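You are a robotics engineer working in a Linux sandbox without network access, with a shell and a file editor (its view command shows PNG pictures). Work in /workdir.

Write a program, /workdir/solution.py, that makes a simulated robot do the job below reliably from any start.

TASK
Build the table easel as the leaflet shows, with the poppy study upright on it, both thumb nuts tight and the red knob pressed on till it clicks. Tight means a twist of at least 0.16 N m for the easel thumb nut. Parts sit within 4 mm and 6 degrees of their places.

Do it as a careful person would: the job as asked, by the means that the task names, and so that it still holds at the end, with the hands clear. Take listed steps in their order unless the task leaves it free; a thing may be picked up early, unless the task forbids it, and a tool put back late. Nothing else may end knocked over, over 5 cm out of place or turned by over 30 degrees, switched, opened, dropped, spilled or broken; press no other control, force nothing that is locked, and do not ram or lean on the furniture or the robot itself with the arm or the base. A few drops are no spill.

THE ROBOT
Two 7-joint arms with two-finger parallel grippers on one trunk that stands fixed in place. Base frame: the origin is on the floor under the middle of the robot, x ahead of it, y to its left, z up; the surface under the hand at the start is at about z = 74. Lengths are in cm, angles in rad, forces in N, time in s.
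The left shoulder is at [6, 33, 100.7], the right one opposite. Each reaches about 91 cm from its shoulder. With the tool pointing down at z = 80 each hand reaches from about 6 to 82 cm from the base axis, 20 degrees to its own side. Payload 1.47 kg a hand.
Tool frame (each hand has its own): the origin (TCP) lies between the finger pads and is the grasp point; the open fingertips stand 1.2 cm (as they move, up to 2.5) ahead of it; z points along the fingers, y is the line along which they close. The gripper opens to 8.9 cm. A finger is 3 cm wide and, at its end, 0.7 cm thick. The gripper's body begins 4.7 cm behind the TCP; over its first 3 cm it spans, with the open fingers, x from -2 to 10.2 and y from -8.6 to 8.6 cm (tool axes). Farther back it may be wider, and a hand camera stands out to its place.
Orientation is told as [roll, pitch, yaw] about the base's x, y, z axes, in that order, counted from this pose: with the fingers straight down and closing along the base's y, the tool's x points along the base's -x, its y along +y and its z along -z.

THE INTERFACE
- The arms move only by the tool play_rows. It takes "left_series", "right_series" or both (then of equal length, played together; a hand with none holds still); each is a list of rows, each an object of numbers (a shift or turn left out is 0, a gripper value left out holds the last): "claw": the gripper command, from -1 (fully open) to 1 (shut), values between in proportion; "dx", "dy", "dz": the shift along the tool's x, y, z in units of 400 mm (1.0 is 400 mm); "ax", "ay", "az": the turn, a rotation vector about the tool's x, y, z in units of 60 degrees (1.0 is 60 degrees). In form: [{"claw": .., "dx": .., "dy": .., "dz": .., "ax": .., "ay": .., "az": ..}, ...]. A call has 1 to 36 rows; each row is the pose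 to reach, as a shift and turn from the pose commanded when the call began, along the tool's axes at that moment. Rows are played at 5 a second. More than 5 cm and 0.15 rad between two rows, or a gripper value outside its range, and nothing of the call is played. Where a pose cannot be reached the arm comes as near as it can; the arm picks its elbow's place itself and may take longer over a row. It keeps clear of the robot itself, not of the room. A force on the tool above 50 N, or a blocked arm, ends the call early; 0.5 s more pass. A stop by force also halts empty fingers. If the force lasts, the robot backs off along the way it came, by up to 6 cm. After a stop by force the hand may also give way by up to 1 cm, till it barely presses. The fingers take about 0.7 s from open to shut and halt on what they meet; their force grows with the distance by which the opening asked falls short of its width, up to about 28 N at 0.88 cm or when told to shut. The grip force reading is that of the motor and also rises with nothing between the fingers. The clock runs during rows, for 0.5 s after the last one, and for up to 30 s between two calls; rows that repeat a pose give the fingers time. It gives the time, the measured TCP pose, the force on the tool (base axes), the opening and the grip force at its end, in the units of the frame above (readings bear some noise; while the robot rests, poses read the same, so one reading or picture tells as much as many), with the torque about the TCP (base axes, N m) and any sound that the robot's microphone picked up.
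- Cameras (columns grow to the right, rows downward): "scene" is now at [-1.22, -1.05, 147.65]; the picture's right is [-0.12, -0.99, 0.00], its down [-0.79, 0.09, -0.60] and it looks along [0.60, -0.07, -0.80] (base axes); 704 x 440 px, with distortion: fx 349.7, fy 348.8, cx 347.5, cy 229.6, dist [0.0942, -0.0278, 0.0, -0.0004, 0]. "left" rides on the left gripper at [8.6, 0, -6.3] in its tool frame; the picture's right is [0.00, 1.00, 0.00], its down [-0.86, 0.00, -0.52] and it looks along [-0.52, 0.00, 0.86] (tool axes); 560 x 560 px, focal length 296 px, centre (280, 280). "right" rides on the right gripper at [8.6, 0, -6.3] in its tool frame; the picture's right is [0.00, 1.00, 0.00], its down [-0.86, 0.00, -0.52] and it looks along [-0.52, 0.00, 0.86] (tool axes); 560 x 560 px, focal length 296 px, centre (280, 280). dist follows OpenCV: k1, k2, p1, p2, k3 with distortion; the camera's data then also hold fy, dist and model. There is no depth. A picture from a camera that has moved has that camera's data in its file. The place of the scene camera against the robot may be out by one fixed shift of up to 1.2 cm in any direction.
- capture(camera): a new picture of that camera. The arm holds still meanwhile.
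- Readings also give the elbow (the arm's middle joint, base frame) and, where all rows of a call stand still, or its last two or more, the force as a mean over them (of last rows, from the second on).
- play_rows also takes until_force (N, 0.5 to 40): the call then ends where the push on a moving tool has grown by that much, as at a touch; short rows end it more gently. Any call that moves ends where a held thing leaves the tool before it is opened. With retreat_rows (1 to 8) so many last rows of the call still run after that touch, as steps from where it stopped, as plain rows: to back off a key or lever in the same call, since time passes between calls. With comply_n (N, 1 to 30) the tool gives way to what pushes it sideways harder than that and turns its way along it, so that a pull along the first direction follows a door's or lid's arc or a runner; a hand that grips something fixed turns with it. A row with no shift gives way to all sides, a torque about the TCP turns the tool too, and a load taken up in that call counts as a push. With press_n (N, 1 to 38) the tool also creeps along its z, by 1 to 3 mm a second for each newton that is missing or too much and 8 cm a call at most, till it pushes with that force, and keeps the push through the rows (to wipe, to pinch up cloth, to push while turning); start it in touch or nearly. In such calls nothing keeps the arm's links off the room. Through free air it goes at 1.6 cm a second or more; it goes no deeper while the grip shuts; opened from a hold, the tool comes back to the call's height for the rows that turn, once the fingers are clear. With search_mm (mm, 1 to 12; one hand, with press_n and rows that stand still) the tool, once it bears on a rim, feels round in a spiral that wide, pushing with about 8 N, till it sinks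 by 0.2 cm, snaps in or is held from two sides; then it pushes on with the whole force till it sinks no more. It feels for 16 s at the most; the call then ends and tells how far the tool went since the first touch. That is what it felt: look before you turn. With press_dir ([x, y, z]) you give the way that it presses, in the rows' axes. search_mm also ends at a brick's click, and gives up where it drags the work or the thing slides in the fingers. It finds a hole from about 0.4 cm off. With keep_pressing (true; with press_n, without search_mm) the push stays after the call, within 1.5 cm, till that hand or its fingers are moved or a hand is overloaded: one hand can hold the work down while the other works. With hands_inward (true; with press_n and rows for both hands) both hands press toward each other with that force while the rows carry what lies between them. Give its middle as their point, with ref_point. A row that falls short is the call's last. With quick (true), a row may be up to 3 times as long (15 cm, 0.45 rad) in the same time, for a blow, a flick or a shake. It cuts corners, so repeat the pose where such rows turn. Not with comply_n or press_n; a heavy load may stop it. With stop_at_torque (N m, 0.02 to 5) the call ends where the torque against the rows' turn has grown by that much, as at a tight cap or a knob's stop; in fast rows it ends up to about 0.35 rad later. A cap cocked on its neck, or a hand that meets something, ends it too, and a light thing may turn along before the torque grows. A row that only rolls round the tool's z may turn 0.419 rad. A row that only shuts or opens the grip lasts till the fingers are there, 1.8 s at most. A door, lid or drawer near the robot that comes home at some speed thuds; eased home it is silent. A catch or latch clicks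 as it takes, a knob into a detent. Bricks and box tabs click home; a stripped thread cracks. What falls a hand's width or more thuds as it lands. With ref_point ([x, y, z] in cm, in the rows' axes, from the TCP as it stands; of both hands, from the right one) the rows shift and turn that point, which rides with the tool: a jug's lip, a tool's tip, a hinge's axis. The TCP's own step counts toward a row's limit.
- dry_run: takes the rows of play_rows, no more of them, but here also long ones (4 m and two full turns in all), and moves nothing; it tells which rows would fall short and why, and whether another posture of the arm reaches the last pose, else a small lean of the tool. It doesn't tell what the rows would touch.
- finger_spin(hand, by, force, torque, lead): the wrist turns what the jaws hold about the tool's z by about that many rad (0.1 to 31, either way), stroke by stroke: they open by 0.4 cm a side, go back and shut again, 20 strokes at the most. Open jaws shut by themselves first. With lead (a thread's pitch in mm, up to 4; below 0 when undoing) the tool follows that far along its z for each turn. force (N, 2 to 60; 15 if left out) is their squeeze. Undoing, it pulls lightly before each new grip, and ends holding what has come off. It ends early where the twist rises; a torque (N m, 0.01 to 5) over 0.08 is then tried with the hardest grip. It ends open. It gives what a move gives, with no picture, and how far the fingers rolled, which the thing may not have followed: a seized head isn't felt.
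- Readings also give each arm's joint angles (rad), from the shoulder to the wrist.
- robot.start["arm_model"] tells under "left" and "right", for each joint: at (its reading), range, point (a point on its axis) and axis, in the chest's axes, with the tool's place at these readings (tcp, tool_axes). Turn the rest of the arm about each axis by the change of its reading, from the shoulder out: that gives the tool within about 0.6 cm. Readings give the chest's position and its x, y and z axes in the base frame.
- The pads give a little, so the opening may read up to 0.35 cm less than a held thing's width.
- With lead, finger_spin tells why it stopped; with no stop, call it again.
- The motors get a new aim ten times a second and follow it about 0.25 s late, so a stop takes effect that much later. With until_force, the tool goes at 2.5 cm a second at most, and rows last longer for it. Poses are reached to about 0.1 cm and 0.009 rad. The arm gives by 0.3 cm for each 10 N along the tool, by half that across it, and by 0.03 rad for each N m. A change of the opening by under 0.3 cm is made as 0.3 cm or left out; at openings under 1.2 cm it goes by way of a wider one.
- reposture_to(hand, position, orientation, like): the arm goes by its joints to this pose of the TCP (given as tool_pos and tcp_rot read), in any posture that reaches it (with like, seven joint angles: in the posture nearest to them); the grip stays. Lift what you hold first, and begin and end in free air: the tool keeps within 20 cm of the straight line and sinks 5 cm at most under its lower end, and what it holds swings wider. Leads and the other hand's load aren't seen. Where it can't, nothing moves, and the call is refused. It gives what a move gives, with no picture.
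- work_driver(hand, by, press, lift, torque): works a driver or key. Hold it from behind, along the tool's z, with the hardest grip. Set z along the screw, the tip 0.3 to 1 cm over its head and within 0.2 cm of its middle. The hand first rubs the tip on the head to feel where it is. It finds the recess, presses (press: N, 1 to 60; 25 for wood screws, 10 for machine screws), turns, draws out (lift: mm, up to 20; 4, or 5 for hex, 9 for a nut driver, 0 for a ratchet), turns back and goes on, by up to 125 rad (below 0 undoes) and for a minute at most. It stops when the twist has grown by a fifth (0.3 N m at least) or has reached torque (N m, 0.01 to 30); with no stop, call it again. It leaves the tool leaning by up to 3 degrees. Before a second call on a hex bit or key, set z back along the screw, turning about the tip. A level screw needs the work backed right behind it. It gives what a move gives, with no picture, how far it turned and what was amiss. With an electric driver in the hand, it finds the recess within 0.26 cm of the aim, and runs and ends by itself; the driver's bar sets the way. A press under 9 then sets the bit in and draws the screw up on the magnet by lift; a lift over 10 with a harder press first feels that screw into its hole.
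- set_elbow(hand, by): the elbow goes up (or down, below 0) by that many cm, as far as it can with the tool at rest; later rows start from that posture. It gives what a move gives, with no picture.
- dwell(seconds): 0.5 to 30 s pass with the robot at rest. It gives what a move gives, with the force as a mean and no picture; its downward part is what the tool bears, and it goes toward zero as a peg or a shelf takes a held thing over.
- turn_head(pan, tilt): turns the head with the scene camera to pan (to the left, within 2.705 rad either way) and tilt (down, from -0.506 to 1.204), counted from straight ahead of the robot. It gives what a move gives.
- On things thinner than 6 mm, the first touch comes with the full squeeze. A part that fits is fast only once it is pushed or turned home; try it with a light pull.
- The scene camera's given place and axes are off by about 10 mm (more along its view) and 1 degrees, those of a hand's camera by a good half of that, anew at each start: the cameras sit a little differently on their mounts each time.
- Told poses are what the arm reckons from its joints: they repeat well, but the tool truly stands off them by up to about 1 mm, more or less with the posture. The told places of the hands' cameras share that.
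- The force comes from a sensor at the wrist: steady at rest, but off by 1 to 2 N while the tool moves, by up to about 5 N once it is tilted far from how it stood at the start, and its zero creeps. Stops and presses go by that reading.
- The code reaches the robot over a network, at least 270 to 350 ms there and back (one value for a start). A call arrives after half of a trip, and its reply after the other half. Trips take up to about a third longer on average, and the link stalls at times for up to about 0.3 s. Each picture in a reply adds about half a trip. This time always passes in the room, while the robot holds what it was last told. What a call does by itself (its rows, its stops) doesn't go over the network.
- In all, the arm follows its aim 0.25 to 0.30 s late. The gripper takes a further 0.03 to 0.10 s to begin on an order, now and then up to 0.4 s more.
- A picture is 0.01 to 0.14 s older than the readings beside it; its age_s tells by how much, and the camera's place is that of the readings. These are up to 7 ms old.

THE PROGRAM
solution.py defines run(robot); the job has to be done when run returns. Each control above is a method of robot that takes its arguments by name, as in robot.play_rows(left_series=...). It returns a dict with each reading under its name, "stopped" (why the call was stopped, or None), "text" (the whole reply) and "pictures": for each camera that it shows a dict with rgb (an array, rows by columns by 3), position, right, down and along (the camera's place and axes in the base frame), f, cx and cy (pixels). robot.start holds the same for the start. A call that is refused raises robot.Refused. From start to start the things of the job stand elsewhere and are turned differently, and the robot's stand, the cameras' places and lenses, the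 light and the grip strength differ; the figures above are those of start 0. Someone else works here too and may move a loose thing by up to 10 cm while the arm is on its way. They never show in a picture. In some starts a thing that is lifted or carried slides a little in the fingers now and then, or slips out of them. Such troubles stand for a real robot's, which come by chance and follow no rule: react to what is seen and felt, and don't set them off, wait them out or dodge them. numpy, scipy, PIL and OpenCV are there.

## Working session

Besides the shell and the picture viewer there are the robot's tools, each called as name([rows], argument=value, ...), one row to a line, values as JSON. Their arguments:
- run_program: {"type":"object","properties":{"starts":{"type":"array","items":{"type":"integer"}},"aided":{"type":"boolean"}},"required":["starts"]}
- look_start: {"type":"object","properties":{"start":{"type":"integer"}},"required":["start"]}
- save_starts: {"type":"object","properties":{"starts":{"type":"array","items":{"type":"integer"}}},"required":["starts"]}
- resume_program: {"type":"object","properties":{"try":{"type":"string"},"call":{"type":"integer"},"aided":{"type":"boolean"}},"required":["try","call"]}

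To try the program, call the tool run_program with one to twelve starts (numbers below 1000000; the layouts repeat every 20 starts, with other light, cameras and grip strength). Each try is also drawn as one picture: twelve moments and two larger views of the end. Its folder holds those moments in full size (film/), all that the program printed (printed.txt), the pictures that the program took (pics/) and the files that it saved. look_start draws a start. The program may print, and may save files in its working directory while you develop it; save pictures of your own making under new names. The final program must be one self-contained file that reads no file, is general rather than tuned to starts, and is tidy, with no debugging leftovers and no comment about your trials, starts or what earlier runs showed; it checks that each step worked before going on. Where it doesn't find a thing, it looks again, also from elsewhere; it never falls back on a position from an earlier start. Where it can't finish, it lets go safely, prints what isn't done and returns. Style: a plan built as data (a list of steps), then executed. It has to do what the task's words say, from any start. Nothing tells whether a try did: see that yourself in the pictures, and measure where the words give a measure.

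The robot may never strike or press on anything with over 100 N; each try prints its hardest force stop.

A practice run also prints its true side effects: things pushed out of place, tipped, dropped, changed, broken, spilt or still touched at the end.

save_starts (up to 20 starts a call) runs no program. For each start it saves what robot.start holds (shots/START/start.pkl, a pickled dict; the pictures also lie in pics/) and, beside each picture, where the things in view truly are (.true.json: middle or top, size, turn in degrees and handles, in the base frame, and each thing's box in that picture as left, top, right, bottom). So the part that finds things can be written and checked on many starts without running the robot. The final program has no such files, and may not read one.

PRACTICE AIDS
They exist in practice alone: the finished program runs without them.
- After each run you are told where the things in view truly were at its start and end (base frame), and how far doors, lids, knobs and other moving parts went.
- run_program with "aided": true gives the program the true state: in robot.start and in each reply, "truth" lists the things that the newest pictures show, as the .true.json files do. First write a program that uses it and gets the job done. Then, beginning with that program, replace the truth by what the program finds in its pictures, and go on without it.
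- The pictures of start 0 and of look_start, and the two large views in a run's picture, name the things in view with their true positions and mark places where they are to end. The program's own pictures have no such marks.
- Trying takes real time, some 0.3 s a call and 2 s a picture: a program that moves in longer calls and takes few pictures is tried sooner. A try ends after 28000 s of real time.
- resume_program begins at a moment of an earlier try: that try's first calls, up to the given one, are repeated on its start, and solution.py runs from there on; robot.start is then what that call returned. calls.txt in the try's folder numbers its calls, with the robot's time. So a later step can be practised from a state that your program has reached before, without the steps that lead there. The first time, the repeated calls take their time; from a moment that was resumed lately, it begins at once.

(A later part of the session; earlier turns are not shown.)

View /workdir/v/s.png

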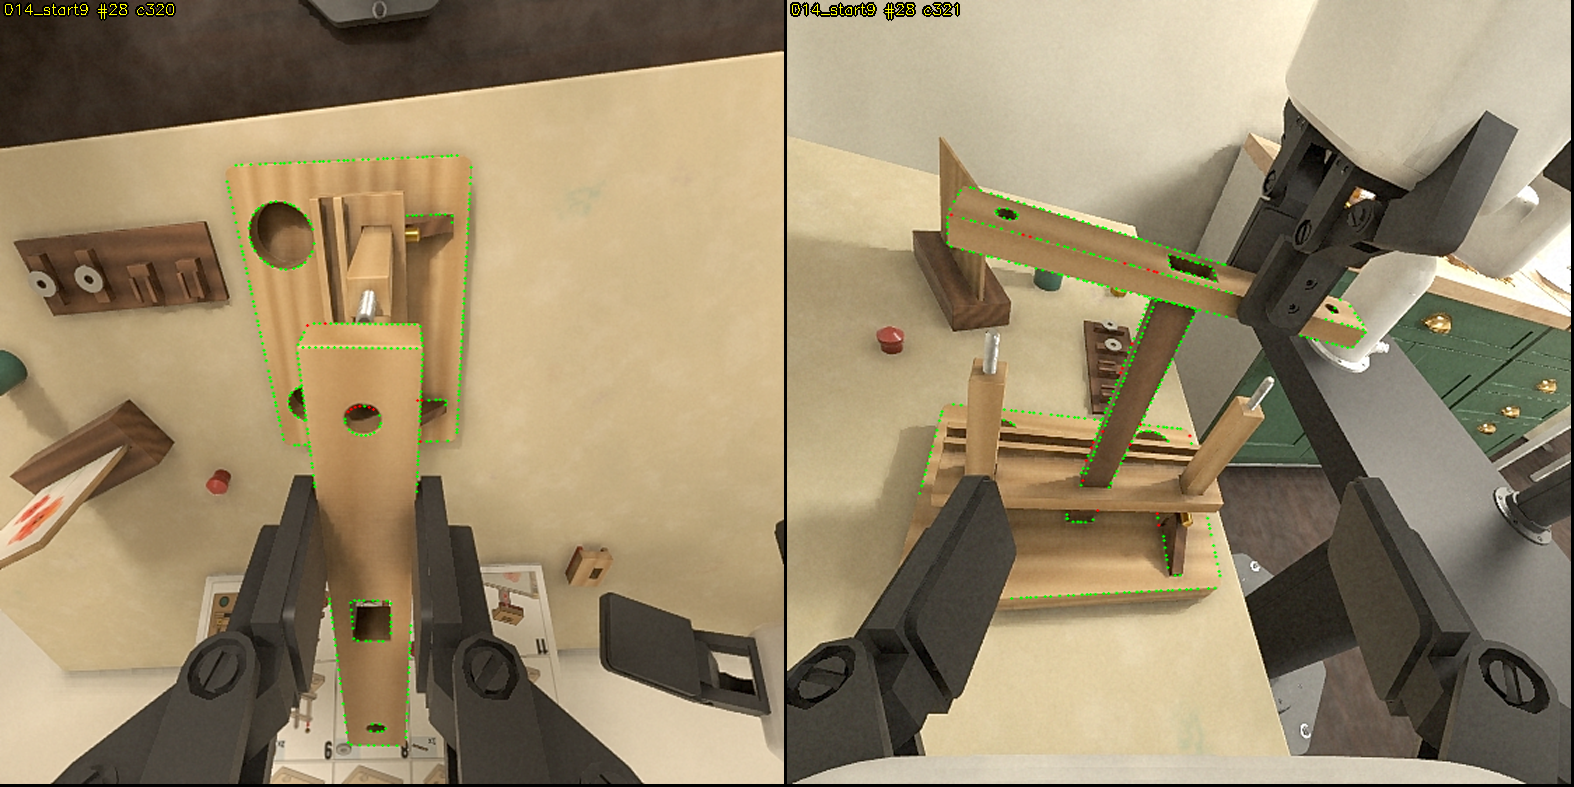

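```bash
cd /workdir && python3 - <<'E'
from ed import *
# aim re-synchronisation
between('e_arm.py',"            distance, angle = gap(T, self.tool)\n            if self.reply","    def path(","""            distance, angle = gap(T, self.tool)
            self.aim = self.tool if self.reply["stopped"] or distance > 0.17 or angle > 0.015 else T
            if self.reply["stopped"] or distance > 0.6 or angle > 0.04:
                return False
        return True

""")
sub('e_arm.py',"""**options)
        self.aim = self.tool

    def set_fingers""","""**options)
        self.aim = self.tool

    def set_fingers""")
# carried-over estimates
between('g_scene.py',"    def doubt(self, wide=1.0):","class Scene","""    def doubt(self, wide=1.0):
        \"\"\"Opens the guess to a new fit, as far as the thing can have moved where it is.\"\"\"
        if isinstance(self.carrier, Arm):
            self.guess.doubt((0.1 * wide, 0.07, 0.08 * wide), (0.012, 0.012 * wide, 0.012), 0)
        elif self.carrier:
            self.guess.doubt((0.05 * wide, 0.05 * wide, 0.08 * wide), 0.022, 0.8)
        else:
            swing = min(0.2 / self.shape.body.half[0].max(), 0.08)
            self.guess.doubt((0.15 * wide, 0.15 * wide, 0.04), (0.003, 0.003, swing * wide),
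                             (1, 1, 0, 0, 0, 1))


""")
between('g_scene.py',"    def measure(self","        drifts =","""    def measure(self, views, things, wide=1.0, untouched=False):
        \"\"\"Fits the things to the views, the first within wider bounds; tells for each the share
        of its edges that were found. With two views the hands' poses are adjusted as well.
        What the last look told of built-in parts still counts if they are untouched since.\"\"\"
        for thing in things:
            if untouched and thing.carrier is self.base:
                thing.guess.cov = 2 * thing.guess.cov + Guess(cm=0.01, rad=0.001).cov
            else:
                thing.doubt(wide if thing is things[0] else 1.0)
""")
sub('i_handle.py',"def check_load(self, arm, *others):","def check_load(self, arm, *others, untouched=False):")
sub('i_handle.py',"self.scene.measure(views, things, bounds)\n","self.scene.measure(views, things, bounds, untouched and bounds == 1)\n")
between('j_build.py',"    def line_up(self","    def push(self","""    def line_up(self, step, gate, stance):
        \"\"\"Brings the part to just before a gate, by sight; gives the way and the distance left.\"\"\"
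        arm, thing = stance.arm, stance.arm.load
        own, spin = [point for point, _, _ in gate], inv(thing.kind.turns[stance.tag])
        if step.peek and gate is step.gates[0]:
            goal = self.gate_pose(step, gate) @ pose(step.peek) @ inv(thing.T @ spin) @ arm.tool
            arm.move(pose(max(goal[2, 3] - arm.aim[2, 3], 0) * Z) @ arm.aim, goal, step=2)
        for attempt in range(8):
            self.check_load(arm, *self.hosts(gate), untouched=attempt > 0)
            wanted = self.gate_pose(step, gate) @ pose(-self.STANDOFF * np.array(step.way))
            off = moved(inv(wanted) @ thing.T @ spin, own) - own
            way, ahead = wanted[:3, :3] @ step.way, (off @ step.way).mean()
            aside = np.linalg.norm(np.cross(off, step.way), axis=1).max()
            LOG("line up", off.round(3).tolist(), to_twist(inv(wanted) @ thing.T @ spin)[3:])
            if (aside < 0.03 + 0.02 * attempt and abs(ahead) < 0.25
                    and gap(wanted, thing.T @ spin)[1] < 0.025):
                return way, self.STANDOFF - ahead
            goal = wanted @ inv(thing.T @ spin) @ arm.tool
            detour = [pose(way * ahead) @ goal] if ahead < -0.5 else []
            arm.move(*detour, goal, step=1.2)
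        raise Trouble(f"the {step.kind} cannot be lined up")

""")
sub('j_build.py',"""            if depth < 0.35:
                depth += self.feel""","""            if 0.1 < depth < 0.5:
                depth += self.push(arm, way, 0.7 - depth, min(step.force + 1, 5))
            if depth < 0.35:
                depth += self.feel""")
sub('j_build.py',"""    force: float = 8.0
""","""    force: float = 8.0
    peek: tuple = ()
""")
sub('j_build.py',"""(0, 0, 17.3)) for side, x in SIDES]]),""","""(0, 0, 17.3)) for side, x in SIDES]],
         peek=(0, -3.5, 3.6)),""")
sub('j_build.py',"""          [((x, 0, 0), f"{side} upright", (0, 0, 19.7)) for side, x in SIDES]]),""","""          [((x, 0, 0), f"{side} upright", (0, 0, 19.7)) for side, x in SIDES]], peek=(0, -3, 2)),""")
between('j_build.py',"    def screw_down(self","    def put_in","""    def screw_down(self, step, stance):
        arm = stance.arm
        way, before = self.line_up(step, step.gates[-1], stance)
        self.push(arm, way, before + 0.7, 3)
        for _ in range(5):
            arm.command("finger_spin", hand=arm.side, by=20, lead=1.0, torque=0.22)
            arm.aim = arm.tool
            LOG("SPIN", arm.tool[:3, 3], {k: v for k, v in arm.reply.items() if not k.startswith((self.other(arm).side, "chest", "text", "pict", "truth"))})
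            if arm.reply["stopped"]:
                break

    def click_on(self, step, stance):
        arm = stance.arm
        way, before = self.line_up(step, step.gates[-1], stance)
        self.push(arm, way, before + 2.0, 30)
        LOG("CLICK", arm.tool[:3, 3], {k: v for k, v in arm.reply.items() if not k.startswith((self.other(arm).side, "chest", "text", "pict", "truth"))})

""")
E
python3 mk.py "" runs/014_start9/state_cross_rail.pkl
```

```text
(no output)
```

resume_program(try="runs/014_start9", call=426)

```text
start 9: the program ran to its end; ended at 1628 s after 358 calls; force stops 0; side effects: none; picture: runs/015_start9/film.png
truly, at the start (base frame, cm): easel base middle [70.8, -2.4, 75.4], turned -15.0 degrees; easel upright middle [63.8, 30.9, 74.8], turned -91.0 degrees; easel brace middle [63.7, 10.5, 76.4], turned -94.0 degrees; shelf pin middle [48.8, -16.4, 76.0], turned -90.0 degrees; steel washer middle [48.8, -24.0, 75.6], turned -90.0 degrees; easel upright middle [63.3, 24.4, 74.8], turned -95.0 degrees; easel brace middle [72.3, 10.6, 76.4], turned -95.0 degrees; shelf pin middle [48.8, -20.2, 76.0], turned -90.0 degrees; steel washer middle [48.8, -27.8, 75.6], turned -90.0 degrees; easel ledge middle [53.8, 0.5, 75.1], turned -90.0 degrees; easel mast middle [62.8, 14.6, 74.5], turned -88.0 degrees; easel cross rail middle [47.1, 2.4, 74.6], turned -85.0 degrees; poppy study board middle [66.0, -31.9, 81.5], turned -66.0 degrees; top clamp middle [88.8, 19.6, 74.9], turned -10.0 degrees; small water pot middle [56.4, -44.6, 76.5], turned -166.0 degrees; brush beaker middle [56.0, -36.4, 77.1], turned 39.0 degrees
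truly, at the end (base frame, cm): easel base middle [54.4, -3.4, 75.4], turned -4.0 degrees; easel upright middle [61.9, -1.9, 84.7], turned 176.0 degrees; easel brace middle [62.2, 1.0, 77.2], turned -4.0 degrees; shelf pin middle [47.0, -1.1, 80.4], turned -5.0 degrees; steel washer middle [62.0, -1.8, 93.3], turned -54.0 degrees; easel upright middle [47.0, -0.9, 84.7], turned 175.0 degrees; easel brace middle [47.2, 1.9, 77.2], turned -4.0 degrees; shelf pin middle [61.9, -2.0, 80.4], turned -5.0 degrees; steel washer middle [47.0, -0.9, 93.3], turned 4.0 degrees; easel ledge middle [54.4, -2.4, 81.9], turned -4.0 degrees; easel mast middle [54.4, -1.3, 87.0], turned 176.0 degrees; easel cross rail middle [54.4, -1.3, 92.6], turned 176.0 degrees; poppy study board middle [54.3, -3.3, 89.0], turned -4.0 degrees; top clamp middle [54.3, -1.8, 96.1], turned -4.0 degrees; small water pot middle [47.1, -7.9, 77.3], turned -172.0 degrees; brush beaker middle [50.4, -35.3, 75.8], turned 79.0 degrees
trouble: the beaker cannot be found
done up to water pot t 1627.5 wall 3962
```

```bash
cd /workdir; ./lg.sh 015_start9 "STEP right washer" 1000 | grep -v "bounds 1\|in hand\|still there\|off by\|SPIN\|CLICK" | cut -c1-140 | head -150
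```

```text
 426 699.8 ==== STEP right washer
 426 699.8 grasp washer left 0 0.440 [ 48.773 -23.966 77.87 ]
 430 706.3 measured [[washer [45] 0.890]] #1
 436 714.9 measured [[washer [49] 0.980]] #3
 436 714.9 seating left 0.780
 438 719.2 viewpoints 137 31 [3.158 3.296 3.344]
 441 722.6 measured [[washer [50 0] 0.960] [upright [44 54] 0.880] [base [72 124] 0.980]] #4
 441 722.6 line up [[-0.031 -0.088 2.560]] [-0.003 0.003 0.002]
 444 726.3 measured [[washer [48 4] 0.980] [upright [48 36] 0.890] [base [68 122] 0.980]] #5
 444 726.3 line up [[-0.036 -0.022 -0.130]] [-0.003 0.004 0.003]
 445 730.4 pushed 0.930 of 0.920
 446 732.7 pushed 0.420 of 0.640
 446 732.7 left -0.181
 451 736.8 measured [[washer [48 48] 0.910] [base [67 124] 0.990]] #6
 451 736.8 seated right washer [-0.007 0.063 -0.075 0.006 0.003 -0. ]
 451 736.8 STATE right washer
 451 736.8 ==== STEP left washer
 451 736.8 grasp washer right 0 1.090 [ 48.767 -27.766 77.871]
 454 743.5 measured [[washer [45] 0.890]] #7
 460 753.0 measured [[washer [51] 0.960]] #9
 460 753.0 seating right 0.920
 463 760.9 viewpoints 137 31 [2.634 2.651 3.139]
 466 764.2 measured [[washer [52 22] 0.970] [upright [44 76] 0.820] [base [104 145] 0.960]] #10
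 466 764.2 line up [[0.029 -0.083 2.663]] [ 0.005 -0.006 -0.008]
 469 767.9 measured [[washer [52 18] 0.970] [upright [52 64] 0.860] [base [71 146] 0.940]] #11
 469 767.9 line up [[0.025 0.011 0.023]] [-0.006 0.005 0.007]
 470 772.2 pushed 1.050 of 1.070
 471 774.6 pushed 0.550 of 0.670
 471 774.6 left -0.277
 476 778.9 measured [[washer [39 50] 0.900] [base [143 72] 0.950]] #12
 476 778.9 seated left washer [ 0.016 -0.008 -0.063 -0.004 0.008 -0. ]
 476 778.9 STATE left washer
 476 778.9 ==== STEP right thumb nut
 476 778.9 grasp nut right 0 1.420 [ 46.077 -36.944 76.792]
 479 786.4 measured [[nut [51] 0.690]] #13
 485 796.1 measured [[nut [70] 0.730]] #15
 485 796.1 seating right 0.950
 487 799.0 refused reposture_to it found no way there; nothing moved
 488 799.0 refused reposture_to it found no way there; nothing moved
 490 802.5 refused reposture_to it found no way there; nothing moved
 493 809.3 viewpoints 145 31 [2.615 2.706 2.81 ]
 497 813.2 measured [[nut [62 17] 0.720] [upright [46 74] 0.860] [base [83 146] 0.920]] #16
 497 813.2 line up [[-0.090 0.203 2.775]] [-0.001 0.001 0.006]
 500 817.0 measured [[nut [62 16] 0.760] [upright [48 60] 0.880] [base [93 146] 0.920]] #17
 500 817.0 line up [[0.058 -0.008 -0.124]] [-0.005 -0. 0.001]
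 503 819.3 measured [[nut [62 16] 0.750] [upright [47 62] 0.900] [base [93 149] 0.930]] #18
 503 819.3 line up [[0.053 -0.007 -0.120]] [-0.005 -0.003 0.001]
 504 823.5 right play_rows TOUCH 11 [-0.5 -0.2 0.6] opening 2.400
 504 823.5 pushed 0.600 of 1.030
 507 972.4 right finger_spin the twist at the wrist rose to the torque asked for force [-0.1 -0.4 0.2] opening 3.550
 511 975.2 measured [[nut [58 62] 0.780] [base [147 169] 0.900]] #19
 511 975.2 seated right thumb nut [-0.026 -0.032 -0.063 0.001 0.004 0. ]
 511 975.2 STATE right thumb nut
 511 975.2 ==== STEP left thumb nut
 511 975.2 grasp nut right 0 1.430 [ 42.521 -47.774 76.788]
 513 981.0 measured [[nut [51] 0.720]] #20
 519 989.6 measured [[nut [57] 0.780]] #22
 519 989.6 seating right 1.050
 521 993.2 refused reposture_to it found no way there; nothing moved
 522 993.2 refused reposture_to it found no way there; nothing moved
 525 999.4 viewpoints 137 31 [2.901 3.047 3.115]
 527 1003.5 refused reposture_to it found no way there; nothing moved
 531 1009.7 measured [[nut [56 10] 0.740] [upright [48 88] 0.910] [base [102 104] 0.920]] #23
 531 1009.7 line up [[0.165 0.120 2.659]] [ 0.001 0.003 -0.001]
 534 1012.6 measured [[nut [57 7] 0.770] [upright [53 83] 0.890] [base [122 103] 0.920]] #24
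 534 1012.6 line up [[-0.078 -0.035 0.009]] [ 0.001 0.001 -0.001]
 537 1015.0 measured [[nut [57 9] 0.760] [upright [50 83] 0.940] [base [124 104] 0.910]] #25
 537 1015.0 line up [[0.026 -0.050 -0.124]] [-0.001 0.001 -0.002]
 538 1019.1 right play_rows TOUCH 10 [ 0. -0.4 0.7] opening 2.240
 538 1019.1 pushed 0.540 of 1.030
 541 1167.1 right finger_spin the twist at the wrist rose to the torque asked for force [-0.3 -0.6 0.4] opening 3.440
 546 1171.7 measured [[nut [43 63] 0.840] [base [103 97] 0.950]] #26
 546 1171.7 seated left thumb nut [ 0.043 -0.101 -0.035 -0.004 0.013 0. ]
 546 1171.7 STATE left thumb nut
 546 1171.7 ==== STEP poppy study
 546 1171.7 grasp study right 6 0.150 [ 67.345 -35.109 89.221]
 549 1177.5 measured [[study [108] 0.970]] #27
 555 1187.1 measured [[study [93] 0.960]] #29
 555 1187.1 seating right 0.450
 556 1189.6 viewpoints 139 31 [1.743 1.785 1.842]
 560 1195.1 measured [[study [93 75] 0.960] [ledge [230 419] 0.920] [base [157 145] 0.950]] #30
 560 1195.1 line up [[0.022 -1.947 2.869]] [-0.052 0.001 0.001]
 563 1198.2 measured [[study [92 105] 0.970] [ledge [196 382] 0.930] [base [186 146] 0.960]] #31
 563 1198.2 line up [[-0.135 0.094 -0.063]] [ 0. 0.002 -0.002]
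 566 1200.6 measured [[study [94 105] 0.980] [ledge [191 383] 0.940] [base [183 147] 0.960]] #32
 566 1200.6 line up [[-0.048 0.087 0.116]] [-0.001 0.005 -0. ]
 569 1203.0 measured [[study [96 105] 0.970] [ledge [202 395] 0.910] [base [185 145] 0.950]] #33
 569 1203.0 line up [[-0.038 0.016 -0.095]] [-0.001 0.003 -0.001]
 570 1207.1 pushed 0.970 of 0.950
 571 1209.4 right play_rows TOUCH 6 [-0.5 -0.6 1.1] opening 0.480
 571 1209.4 pushed 0.220 of 0.570
 571 1209.4 left -0.055
 576 1214.2 measured [[study [72 168] 0.950] [base [147 184] 0.940]] #34
 576 1214.2 seated poppy study [-0.039 -0.079 -0.036 -0.015 -0.002 -0.007]
 576 1214.2 STATE poppy study
 576 1214.2 ==== STEP top clamp
 576 1214.2 relay clamp
 576 1214.2 grasp clamp left 9 6.240 [87.59 19.886 77. ]
 579 1221.5 measured [[clamp [86] 1.000]] #35
 585 1230.8 measured [[clamp [95] 0.690]] #37
 587 1235.3 measured [[clamp [94] 0.900]] #38
 589 1240.7 left play_rows TOUCH 10 [ 0.8 -0.4 1.7] opening 3.680
 591 1244.0 grasp clamp right 12 0.040 [49.9 18. 76.664]
 595 1249.6 measured [[clamp [111] 0.990]] #39
 601 1258.6 measured [[clamp [138] 0.910]] #41
 601 1258.6 seating right 0.460
 603 1264.6 viewpoints 99 13 [2.679 2.701 2.738]
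 607 1268.8 measured [[clamp [139 48] 0.950] [mast [50 115] 0.800] [base [205 66] 0.990]] #42
 607 1268.8 line up [[-0.065 0.263 3.275]] [-0.005 -0.005 0.03 ]
 610 1271.8 measured [[clamp [139 46] 0.920] [mast [23 77] 0.800] [base [222 67] 0.990]] #43
 610 1271.8 line up [[0.002 0.041 -0.050]] [ 0.011 -0.001 0.014]
 611 1275.9 pushed 1.140 of 1.000
 612 1277.6 pushed 1.180 of 1.260
 613 1280.6 right play_rows TOUCH 10 [-0.4 -0.4 1.1] opening 3.680
 613 1280.6 pushed 0.580 of 0.980
 613 1280.6 left -0.000
 618 1285.1 measured [[clamp [85 114] 0.930] [base [70 193] 0.990]] #44
 618 1285.1 seated top clamp [-0.006 -0.117 -0.113 -0.067 0.019 -0.009]
 618 1285.1 STATE top clamp
 618 1285.1 ==== STEP red knob
 618 1285.1 grasp knob right 0 0.050 [ 70.815 -20.935 77.249]
 621 1289.9 measured [[knob [52] 0.940]] #45
 627 1299.8 measured [[knob [52] 0.970]] #47
 627 1299.8 seating right 0.200
 629 1304.0 viewpoints 200 31 [1.32 1.577 1.633]
 632 1305.7 measured [[knob [56 21] 0.920] [mast [46 106] 0.860] [base [191 88] 0.970]] #48
 632 1305.7 line up [[0.088 -0.008 2.307]] [ 0.006 -0.001 -0. ]
 635 1309.2 measured [[knob [53 8] 0.840] [mast [37 108] 0.770] [base [203 94] 0.960]] #49
 635 1309.2 line up [[-0.028 -0.048 0.002]] [-0.005 -0.003 -0.008]
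 638 1311.6 measured [[knob [51 10] 0.910] [mast [38 106] 0.800] [base [206 94] 0.970]] #50
 638 1311.6 line up [[0.005 0.052 -0.077]] [-0.001 -0.001 -0.009]
 639 1318.5 pushed 1.120 of 2.370
 644 1323.1 measured [[knob [46 61] 0.840] [base [93 193] 0.970]] #51
 644 1323.1 seated red knob [ 0.012 0.113 0.099 -0.006 0.009 0. ]
 644 1323.1 STATE red knob
 644 1323.1 ==== STEP water pot
 644 1323.1 grasp pot right 1 0.420 [ 56.925 -45.858 79.038]
 647 1327.8 measured [[pot [112] 0.970]] #52
 653 1337.1 measured [[pot [188] 0.940]] #54
 653 1337.1 seating right 0.960
 655 1341.9 viewpoints 20 10 [1.048 2.232 4.62 ]
 657 1341.9 measured [[pot [186 0] 0.950] [base [160 94] 0.920]] #55
 657 1341.9 line up [[-0.040 -0.941 2.398]] [0.005 0.003 0.004]
 660 1345.6 measured [[pot [187 0] 0.970] [base [139 92] 0.890]] #56
 660 1345.6 line up [[-0.001 -0.023 -0.003]] [ 0.001 -0.003 -0.002]
 661 1350.0 pushed 0.990 of 1.050
 662 1351.5 pushed 1.010 of 0.960
 663 1354.1 right play_rows TOUCH 9 [-0.5 -0.3 1.1] opening 4.320
 663 1354.1 pushed 0.490 of 0.850
 663 1354.1 left -0.043
```

View /workdir/runs/015_start9/film.png

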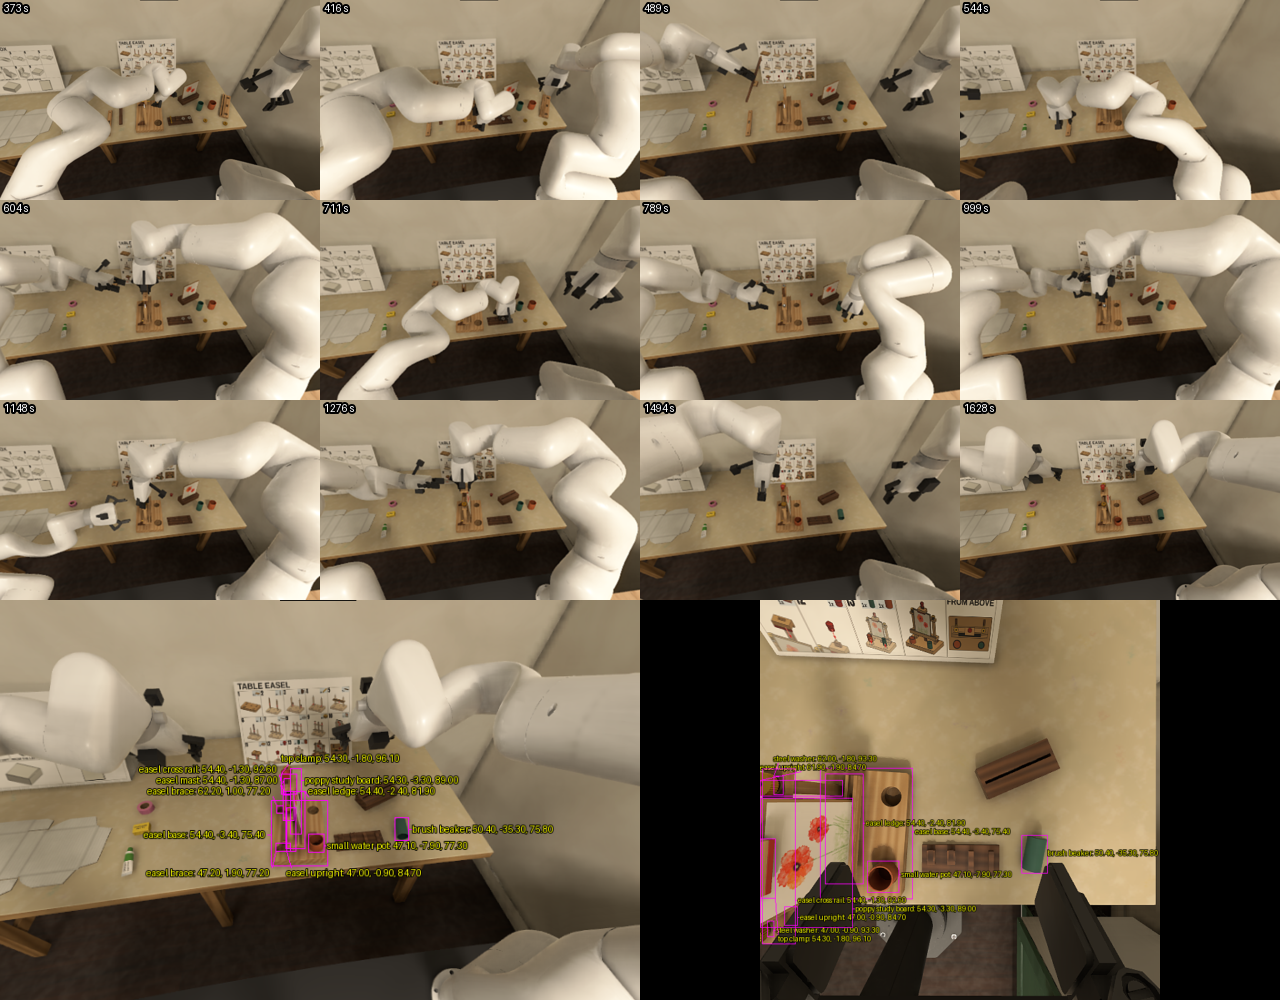

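```bash
cd /workdir && grep "SPIN\|CLICK" runs/015_start9/dbg.txt | sed "s/'right_//g; s/'//g" | cut -c1-620; sed -n '/STEP brush beaker/,$p' runs/015_start9/dbg.txt | grep -v "^ *[0-9]* *[0-9.]*       " | cut -c1-200 | head -40; tail -5 runs/015_start9/printed.txt
```

```text
 505  887.4 SPIN [62.11 -2.26 96.68] {stopped: None, time_s: 887.4, tool_pos: [62.11, -2.26, 96.68], tcp_rot: [0.003, -0.017, 1.138], contact_force: [-0.3, -0.5, 0.3], mean force: [-0.27, -0.48, 0.24], torque: [0.07, -0.05, -0.01], opening: 3.6, gripper_force: 0.0, joint angles: [0.695, 0.621, -0.305, 1.203, 0.195, 1.332, 2.403], elbow: [23.31, -20.69, 121.61], head pan, tilt: [-0.14, 0.853], fingers rolled: 20.001, strokes: 7}
 506  948.1 SPIN [62.01 -2.26 96.45] {stopped: None, time_s: 948.1, tool_pos: [62.01, -2.26, 96.45], tcp_rot: [0.0, -0.005, 0.787], contact_force: [0.0, -0.5, 0.2], mean force: [0.15, -0.45, 0.19], torque: [0.1, 0.02, 0.0], opening: 3.55, gripper_force: 0.0, joint angles: [0.702, 0.627, -0.309, 1.203, 0.187, 1.335, 2.759], elbow: [23.3, -20.51, 121.5], head pan, tilt: [-0.14, 0.853], fingers rolled: 16.057, strokes: 6}
 507  972.4 SPIN [61.99 -2.36 96.41] {stopped: the twist at the wrist rose to the torque asked for, time_s: 972.4, tool_pos: [61.99, -2.36, 96.41], tcp_rot: [-0.012, -0.007, 2.348], contact_force: [-0.1, -0.4, 0.2], mean force: [-0.12, -0.39, 0.09], torque: [0.08, -0.02, 0.01], opening: 3.55, gripper_force: 0.0, joint angles: [0.527, 0.6, -0.044, 1.218, 0.037, 1.314, 1.276], elbow: [24.2, -22.7, 121.9], head pan, tilt: [-0.14, 0.853], fingers rolled: 2.129, strokes: 3}
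 539 1079.2 SPIN [46.97 -1.2  96.55] {stopped: None, time_s: 1079.2, tool_pos: [46.97, -1.2, 96.55], tcp_rot: [-0.005, 0.0, 1.108], contact_force: [-0.4, -0.5, 0.3], mean force: [-0.32, -0.56, 0.34], torque: [0.09, -0.05, 0.0], opening: 3.44, gripper_force: 0.1, joint angles: [0.59, 0.162, 0.079, 1.847, -0.021, 1.129, 2.709], elbow: [13.99, -27.09, 128.82], head pan, tilt: [-0.14, 0.853], fingers rolled: 18.85, strokes: 7}
 540 1147.8 SPIN [47.02 -1.13 96.3 ] {stopped: None, time_s: 1147.8, tool_pos: [47.02, -1.13, 96.3], tcp_rot: [0.001, 0.0, 1.101], contact_force: [-0.5, -0.8, 0.3], mean force: [-0.4, -0.63, 0.34], torque: [0.12, -0.08, 0.01], opening: 3.44, gripper_force: 0.0, joint angles: [0.553, 0.169, 0.115, 1.847, -0.019, 1.126, 2.714], elbow: [14.31, -27.2, 128.7], head pan, tilt: [-0.14, 0.853], fingers rolled: 18.85, strokes: 7}
 541 1167.1 SPIN [47.11 -1.12 96.24] {stopped: the twist at the wrist rose to the torque asked for, time_s: 1167.1, tool_pos: [47.11, -1.12, 96.24], tcp_rot: [-0.009, -0.003, -2.206], contact_force: [-0.3, -0.6, 0.4], mean force: [-0.5, -0.63, 0.41], torque: [0.1, -0.05, -0.01], opening: 3.44, gripper_force: 0.1, joint angles: [0.349, 0.185, 0.332, 1.838, -0.058, 1.134, -0.236], elbow: [15.02, -27.91, 128.61], head pan, tilt: [-0.14, 0.853], fingers rolled: 0.017, strokes: 2}
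 639 1318.5 CLICK [ 54.52  -1.28 101.63] {stopped: None, time_s: 1318.5, tool_pos: [54.52, -1.28, 101.63], tcp_rot: [0.004, -0.018, -0.052], contact_force: [-2.0, -0.9, 15.8], torque: [0.0, -0.04, 0.0], opening: 2.16, gripper_force: 28.0, joint angles: [0.532, 0.346, 0.061, 1.457, -0.03, 1.323, -2.492], elbow: [18.6, -25.2, 126.49], "right joints allow a turn about the tools z of": [5.76, -0.524], head pan, tilt: [-0.14, 0.853], heard: snap}
 668 1358.4 ==== STEP brush beaker
 668 1358.4 grasp beaker right 1 0.390 [ 56.863 -37.497  79.809]
 669 1362.4    right reposture_to None force [-0.4 -0.2  0.8] opening 8.880
 670 1362.4 measured [[beaker [100] 1.000]] #58
 670 1362.4 off by [0.109 0.001]
 671 1365.4    right play_rows None force [-0.5 -0.7  0.7] opening 4.990
 672 1368.3    right play_rows None force [-0.5 -0.6  1.1] opening 4.990
 673 1368.3 still there 182 0.907 #59
 674 1370.4    right play_rows None force [-0.4 -0.8  1.4] opening 3.600
 675 1372.3    right play_rows stopped in row 4 (right hand): the held thing left the tool; the commanded pose is now the measured one force [-0.5 -0.5  0.7] opening 0.000
 675 1372.3 TROUBLE the beaker slipped out of the fingers
 676 1373.8    right play_rows None force [-0.4 -0.4  0.7] opening 0.000
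 677 1375.6    right play_rows None force [-0.4 -0.4  0.7] opening 8.880
 680 1383.7    right reposture_to None force [ 0.1 -0.6  0.4] opening 8.880
 682 1390.3    right reposture_to None force [-0.4 -0.3  0.6] opening 8.880
 684 1396.0    right reposture_to None force [-0.1 -0.4  0.6] opening 8.880
 686 1399.1    left reposture_to None force [ 0.7 -0.2  1.7] opening 8.880
 687 1401.2    left reposture_to None force [ 0.4 -0.4  1.6] opening 8.880
 689 1408.6    left reposture_to None force [ 0.5 -0.2  1.5] opening 8.880
 691 1412.1    left reposture_to None force [0.8 0.  1.3] opening 8.880
 693 1418.9    right reposture_to None force [-0.3 -0.3  0.8] opening 8.880
 695 1425.8    right reposture_to None force [-0.5 -0.3  0.7] opening 8.880
 697 1429.6    right reposture_to None force [-0.6 -0.1  0.3] opening 8.880
 699 1435.4    left reposture_to None force [ 0.6 -0.4  1.5] opening 8.880
 701 1442.8    left reposture_to None force [ 0.5 -0.2  1.6] opening 8.880
 703 1446.9    left reposture_to None force [ 0.6 -0.1  1.2] opening 8.880
 705 1451.8    right reposture_to None force [-0.1 -0.4  0.8] opening 8.880
 707 1458.6    right reposture_to None force [-0.3 -0.1  0.5] opening 8.880
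 709 1461.8    right reposture_to None force [-0.3 -0.2  0.5] opening 8.880
 710 1461.8 TROUBLE the beaker cannot be found
 713 1465.3    left reposture_to None force [ 0.6 -0.3  1.2] opening 8.880
 714 1466.9    left reposture_to None force [ 0.8 -0.5  1.4] opening 8.880
 716 1469.7    right reposture_to None force [ 0.  -0.5  0.3] opening 8.880
 717 1472.9    left reposture_to None force [ 1.4 -0.8  1.4] opening 8.880
 719 1475.0    left play_rows None force [0.9 0.  1.3] opening 8.880
 720 1479.2    left reposture_to None force [ 0.5 -0.2  1.2] opening 8.880
 721 1481.3    left reposture_to None force [ 0.5 -0.1  1.2] opening 8.880
 723 1483.6    left play_rows None force [ 0.5 -0.1  1.2] opening 8.880
 724 1486.6    left reposture_to None force [ 0.7 -0.2  1.3] opening 8.880
 726 1493.8    left reposture_to None force [ 0.6 -0.1  1.2] opening 8.880
trouble: the beaker cannot be found
done up to water pot t 1627.5 wall 3962
```

```bash
cd /workdir && cat fake.py; cat fk.sh; ls v/scene*.pkl | tr '\n' ' '; cat d4.py | head -30
```

```text
"""plans whole jobs against a kinematic stand-in for the robot, without pictures"""
from dev import *
import traceback
VERB=[0]; T0=[0.]
def LOG(*a):
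    if VERB[0]>1 or VERB[0] and a[0] in('grasp','clearing','relay','base track','drag','seating','viewpoints','viewpoint failed:','====',"retire","TROUBLE"): print('   ',round(T0[0]),*[np.round(x,2).tolist() if isinstance(x,(float,np.ndarray,np.floating)) else x for x in a])
def SHOW(*a): return ''
exec(compile(source(),'all.py','exec')); open('all.py','w').write(source())
class Fake:
    class Refused(Exception): pass
    def __init__(s,start):
        s.start=start; s.state={k:v for k,v in start.items() if k not in('pictures','text')}; s.state['stopped']=None; s.state['text']=''; s.t=0; s.L={k:Linkage(start,k) for k in('left','right')}; s.short=0
    def put(s,side,T,q):
        s.state[side+'_tool_pos']=T[:3,3].copy(); s.state[side+'_tcp_rot']=Rotation.from_matrix(T[:3,:3]@DOWN).as_euler('xyz'); s.state[side+'_joint angles']=q; T0[0]=s.t; return dict(s.state)
    def reposture_to(s,hand,position,orientation,like):
        s.t+=1.1+seconds(np.array(like),np.array(s.state[hand+'_joint angles']))
        return s.put(hand,pose(position,Rotation.from_euler('xyz',orientation).as_matrix()@DOWN),np.array(like))
    def play_rows(s,until_force=None,**k):
        side='left' if 'left_series' in k else 'right'; arm=s.b.arms[side=='right']; q=arm.joints[None]; rows=k[side+'_series']; s.t+=1+.2*len(rows)
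        for r in rows:
            T=arm.aim@from_twist(np.array([r[c] for c in('dx','dy','dz','ax','ay','az')])*np.repeat([40,PI/3],3)); q,ok=s.L[side].follow(q,T[None])
            if not ok[0]: s.short+=1; print('      row falls short',side,T[:3,3].round(1),q.round(2)); break
        if 'claw' in r: s.state[side+'_opening']=max(4.45*(1-r['claw']),s.width if r['claw']>.99 else 0)
        return s.put(side,T,q[0])
    def finger_spin(s,hand,**k): s.t+=40; return dict(s.state,stopped='tight')
class FB(Builder):
    def look(s,*arms): s.robot.t+=.4*len(arms); return []
    def still_there(s,*a): return True
    def grasp(s,thing,stance): s.robot.width=stance.grip.width; return super().grasp(thing,stance)
def job(n):
    r=Fake(load(n)); b=r.b=FB(r); b.robot=r; sc=b.scene; sc.measure=lambda views,things,wide=1:[1]*len(things)
    M,th,sc.bare,sc.top,sc.near_edge=pickle.load(open(f'v/scene{n}.pkl','rb'))
    for t,(name,T) in zip(sc.things,th): assert t.kind.name==name; t.set(T)
    sc.base.guess=Guess(sc.base.T); sc.base.offset=SAME
    t0=time.time(); events=[]
    sh=b.shift_thing
    def shift_thing(thing,*a): events.append(thing.kind.name); return sh(thing,*a)
    b.shift_thing=shift_thing
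    dr=b.drag
    def drag(track): events.append('DRAG'); return dr(track)
    b.drag=drag
    try:
        for step in PLAN: LOG('====',step.name); b.do(step)
        res='ok'
    except Trouble as e:
        res=f'{step.name}: {e}'
        if VERB[0]: traceback.print_exc(limit=-3)
    print(n,res,'| site',np.round(b.site,2) if b.site is not None else None,'t',round(r.t),'cpu',round(time.time()-t0),'short',r.short,events,flush=True)
    return b
if __name__=='__main__':
    a=sys.argv[1:]; VERB[0]=a.count('-v'); a=[int(x) for x in a if x!='-v']
    for n in a or [n for n in range(20) if os.path.exists(f'v/scene{n}.pkl')]: b=job(n)
#!/bin/bash
# fake-plan layouts on both cores
cd /workdir; printf "%s\n" "$@" | xargs -P2 -I{} sh -c 'python3 fake.py {} 2>&1 | tail -3 | cut -c1-220' | sort -n
v/scene0.pkl v/scene1.pkl v/scene14.pkl v/scene16.pkl v/scene2.pkl v/scene3.pkl v/scene4.pkl v/scene5.pkl v/scene6.pkl v/scene7.pkl v/scene8.pkl v/scene9.pkl from d3 import *
D=[]
for s in STARTS:
    M,th,_,_,_=pickle.load(open(f'v/scene{s}.pkl','rb')); V,_,_=views_of(f'runs/006_start{s}',{k:Guess(T) for k,T in M.items()}); D.append((V,th))
def score(name,shape,off=np.eye(4)):
    tot=n=0
    for V,th in D:
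        for k,(m,T) in enumerate(th):
            if m!=name: continue
            others=Boxes.join(KINDS[a].shape.core.at(b) for j,(a,b) in enumerate(th) if j!=k)
            g=Guess(T).doubt((.3,.3,.001),(.001,.001,.02),np.eye(3)); S=[Sighting(v,shape,[g,off],v.robot+others) for v in V]; S=[x for x in S if len(x)]
            fit(S,[g],reaches=(3,2))
            tot+=sum((np.minimum(x.trust/.4,1)*np.exp(-x.miss**2/.5)).sum() for x in S); n+=sum(len(x) for x in S)
    return tot/n
def tune(name,f,p,steps):
    p=list(p); best=score(name,f(*p)); print(name,'start',round(best,3))
    for scale in(1,.5):
      for i,st in enumerate(steps):
        for d in(st*scale,-st*scale):
            while 1:
                q=list(p); q[i]+=d; sc=score(name,f(*q))
                if sc<=best: break
                best,p=sc,q
    print(name,np.round(p,3),round(best,3),flush=True)
def leaf(w,lean,z):
    slope=turn(X,-lean); sh=Shape().line((-w,0,z),(w,0,z),-Y,-Y)
    for x in(-w,w): sh.line((x,0,z),moved(slope,(x,0,20))+(0,0,z),Z-Y,Z-Y)
    return sh
if __name__=='__main__':
  tune('pot',cup_shape,(2.2,5,1.98),(.06,.1,.06))
```

```bash
cd /workdir && sed -i 's/sc.measure=lambda views,things,wide=1:/sc.measure=lambda views,things,wide=1,u=0:/' fake.py && python3 - <<'E'
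s=open('fake.py').read()
s=s.replace("if __name__=='__main__':","""def plot(b,label=''):
    S=5; im=np.full((100*S,130*S,3),255,np.uint8); P=lambda c:np.int32(np.c_[(55-c[:,1])*S,(105-c[:,0])*S])
    ii,jj=np.nonzero(b.scene.bare); pts=P(np.c_[Chart.ORIGIN[0]+ii*.3,Chart.ORIGIN[1]+jj*.3]); ok=((pts>=0)&(pts<(130*S-2,100*S-2))).all(1)
    for d in((0,0),(0,1),(1,0),(1,1)): im[pts[ok,1]+d[0],pts[ok,0]+d[1]]=225
    for t in b.scene.known():
        for c in t.shape.hull.at(t.T).corners(): cv2.polylines(im,[cv2.convexHull(P(c))],True,(0,0,200) if t.carrier else (150,60,0),1,cv2.LINE_AA)
        if not t.carrier: cv2.putText(im,t.kind.name[:4],tuple(P(t.T[None,:3,3])[0]+(4,-4)),0,.35,(0,0,0),1)
    for a in b.arms:
        for c in a.boxes().corners(): cv2.polylines(im,[cv2.convexHull(P(c))],True,(0,170,0),1,cv2.LINE_AA)
    cv2.putText(im,label,(5,15),0,.5,(0,0,0),1); return im
if __name__=='__main__':""").replace("b=job(n)\n","b=job(n); cv2.imwrite(f'v/fk{n}.png',plot(b,str(n)))\n")
open('fake.py','w').write(s)
E
./fk.sh 1 4 5 8 14 16; python3 -c "
from dev import *
tile([cv2.imread(f'v/fk{n}.png') for n in (1,4,5,8,14,16)],'v/s.png',2000)"
```

```text
      row falls short left [63.   6.3 84. ] [[ 0.29  1.95 -0.15  0.35  0.58  2.56  0.94]]
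      row falls short left [63.   6.3 87.2] [[ 0.33  1.24 -0.08  0.36  0.37  1.9   0.69]]
1 right pin: there is no free place for the pin | site [49. -7.  0.] t 255 cpu 6 short 0 ['ledge', 'brace', 'DRAG', 'DRAG', 'brace', 'pin', 'pin', 'pin', 'pin']
4 base: there is no free place for the rail | site [56.5 -4.   0. ] t 22 cpu 2 short 0 ['ledge', 'rail', 'rail', 'rail', 'rail']
5 brush beaker: there is no clear way for the right arm | site [51.5 -7.   0. ] t 785 cpu 22 short 0 ['DRAG', 'brace']
8 ok | site [54.   -7.   -0.15] t 781 cpu 13 short 2 ['DRAG', 'ledge']
14 right washer: no hand reaches the place | site [59.  -1.  -0.3] t 481 cpu 8 short 0 ['ledge', 'rail', 'DRAG', 'brace', 'brace']
16 right pin: there is no free place for the study | site [54.   -4.    0.15] t 272 cpu 5 short 0 ['ledge', 'brace', 'beaker', 'DRAG', 'DRAG', 'brace', 'study', 'study', 'study', 'study']
```

View /workdir/v/s.png

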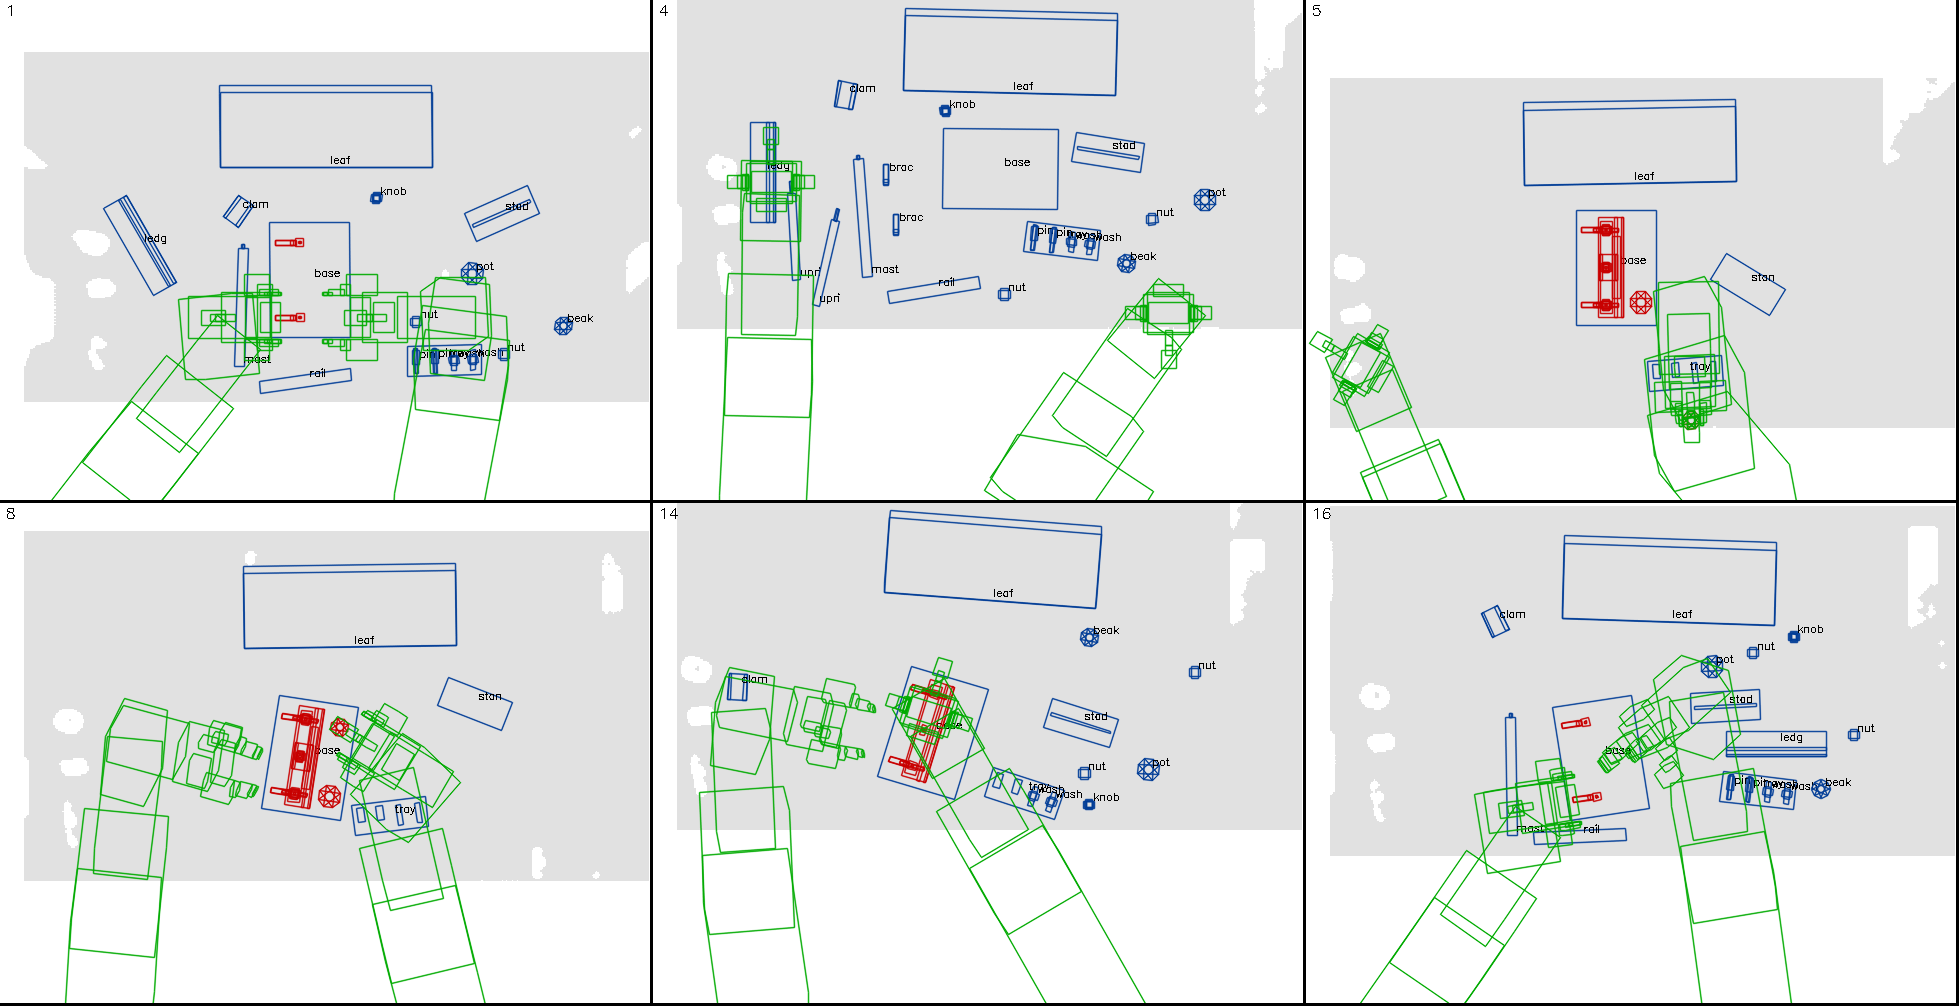

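```bash
cd /workdir && python3 sh.py 015_start9 52 13 15 45 47 35 59 -s 3 -r; python3 - <<'E'
from dev import *
L={e[0]:e for e in log('runs/015_start9')}
for n in (674,675): print(n,L[n][2].get('right_series'), L[n][3]['right_tool_pos'], L[n][3].get('heard'),L[n][3]['time_s'])
E
```

```text
674 [{'dx': 0.0, 'dy': 0.0, 'dz': 0.0, 'ax': 0.0, 'ay': 0.0, 'az': 0.0, 'claw': 1.0}] [56.9, -37.59, 79.85] None 1370.4
675 [{'dx': 0.01413018462267548, 'dy': 4.534191870764203e-06, 'dz': -0.020623720856581686, 'ax': 0.0, 'ay': 0.0, 'az': 0.0}, {'dx': 0.04710061540891817, 'dy': 1.5113972902636164e-05, 'dz': -0.06874573618860609, 'ax': 0.0, 'ay': 0.0, 'az': 0.0}, {'dx': 0.08007104619516106, 'dy': 2.5693753934419306e-05, 'dz': -0.11686775152063049, 'ax': 0.0, 'ay': 0.0, 'az': 0.0}, {'dx': 0.11304147698140374, 'dy': 3.627353496629127e-05, 'dz': -0.1649897668526549, 'ax': 0.0, 'ay': 0.0, 'az': 0.0}] [56.91, -37.58, 87.9] None 1372.3
```

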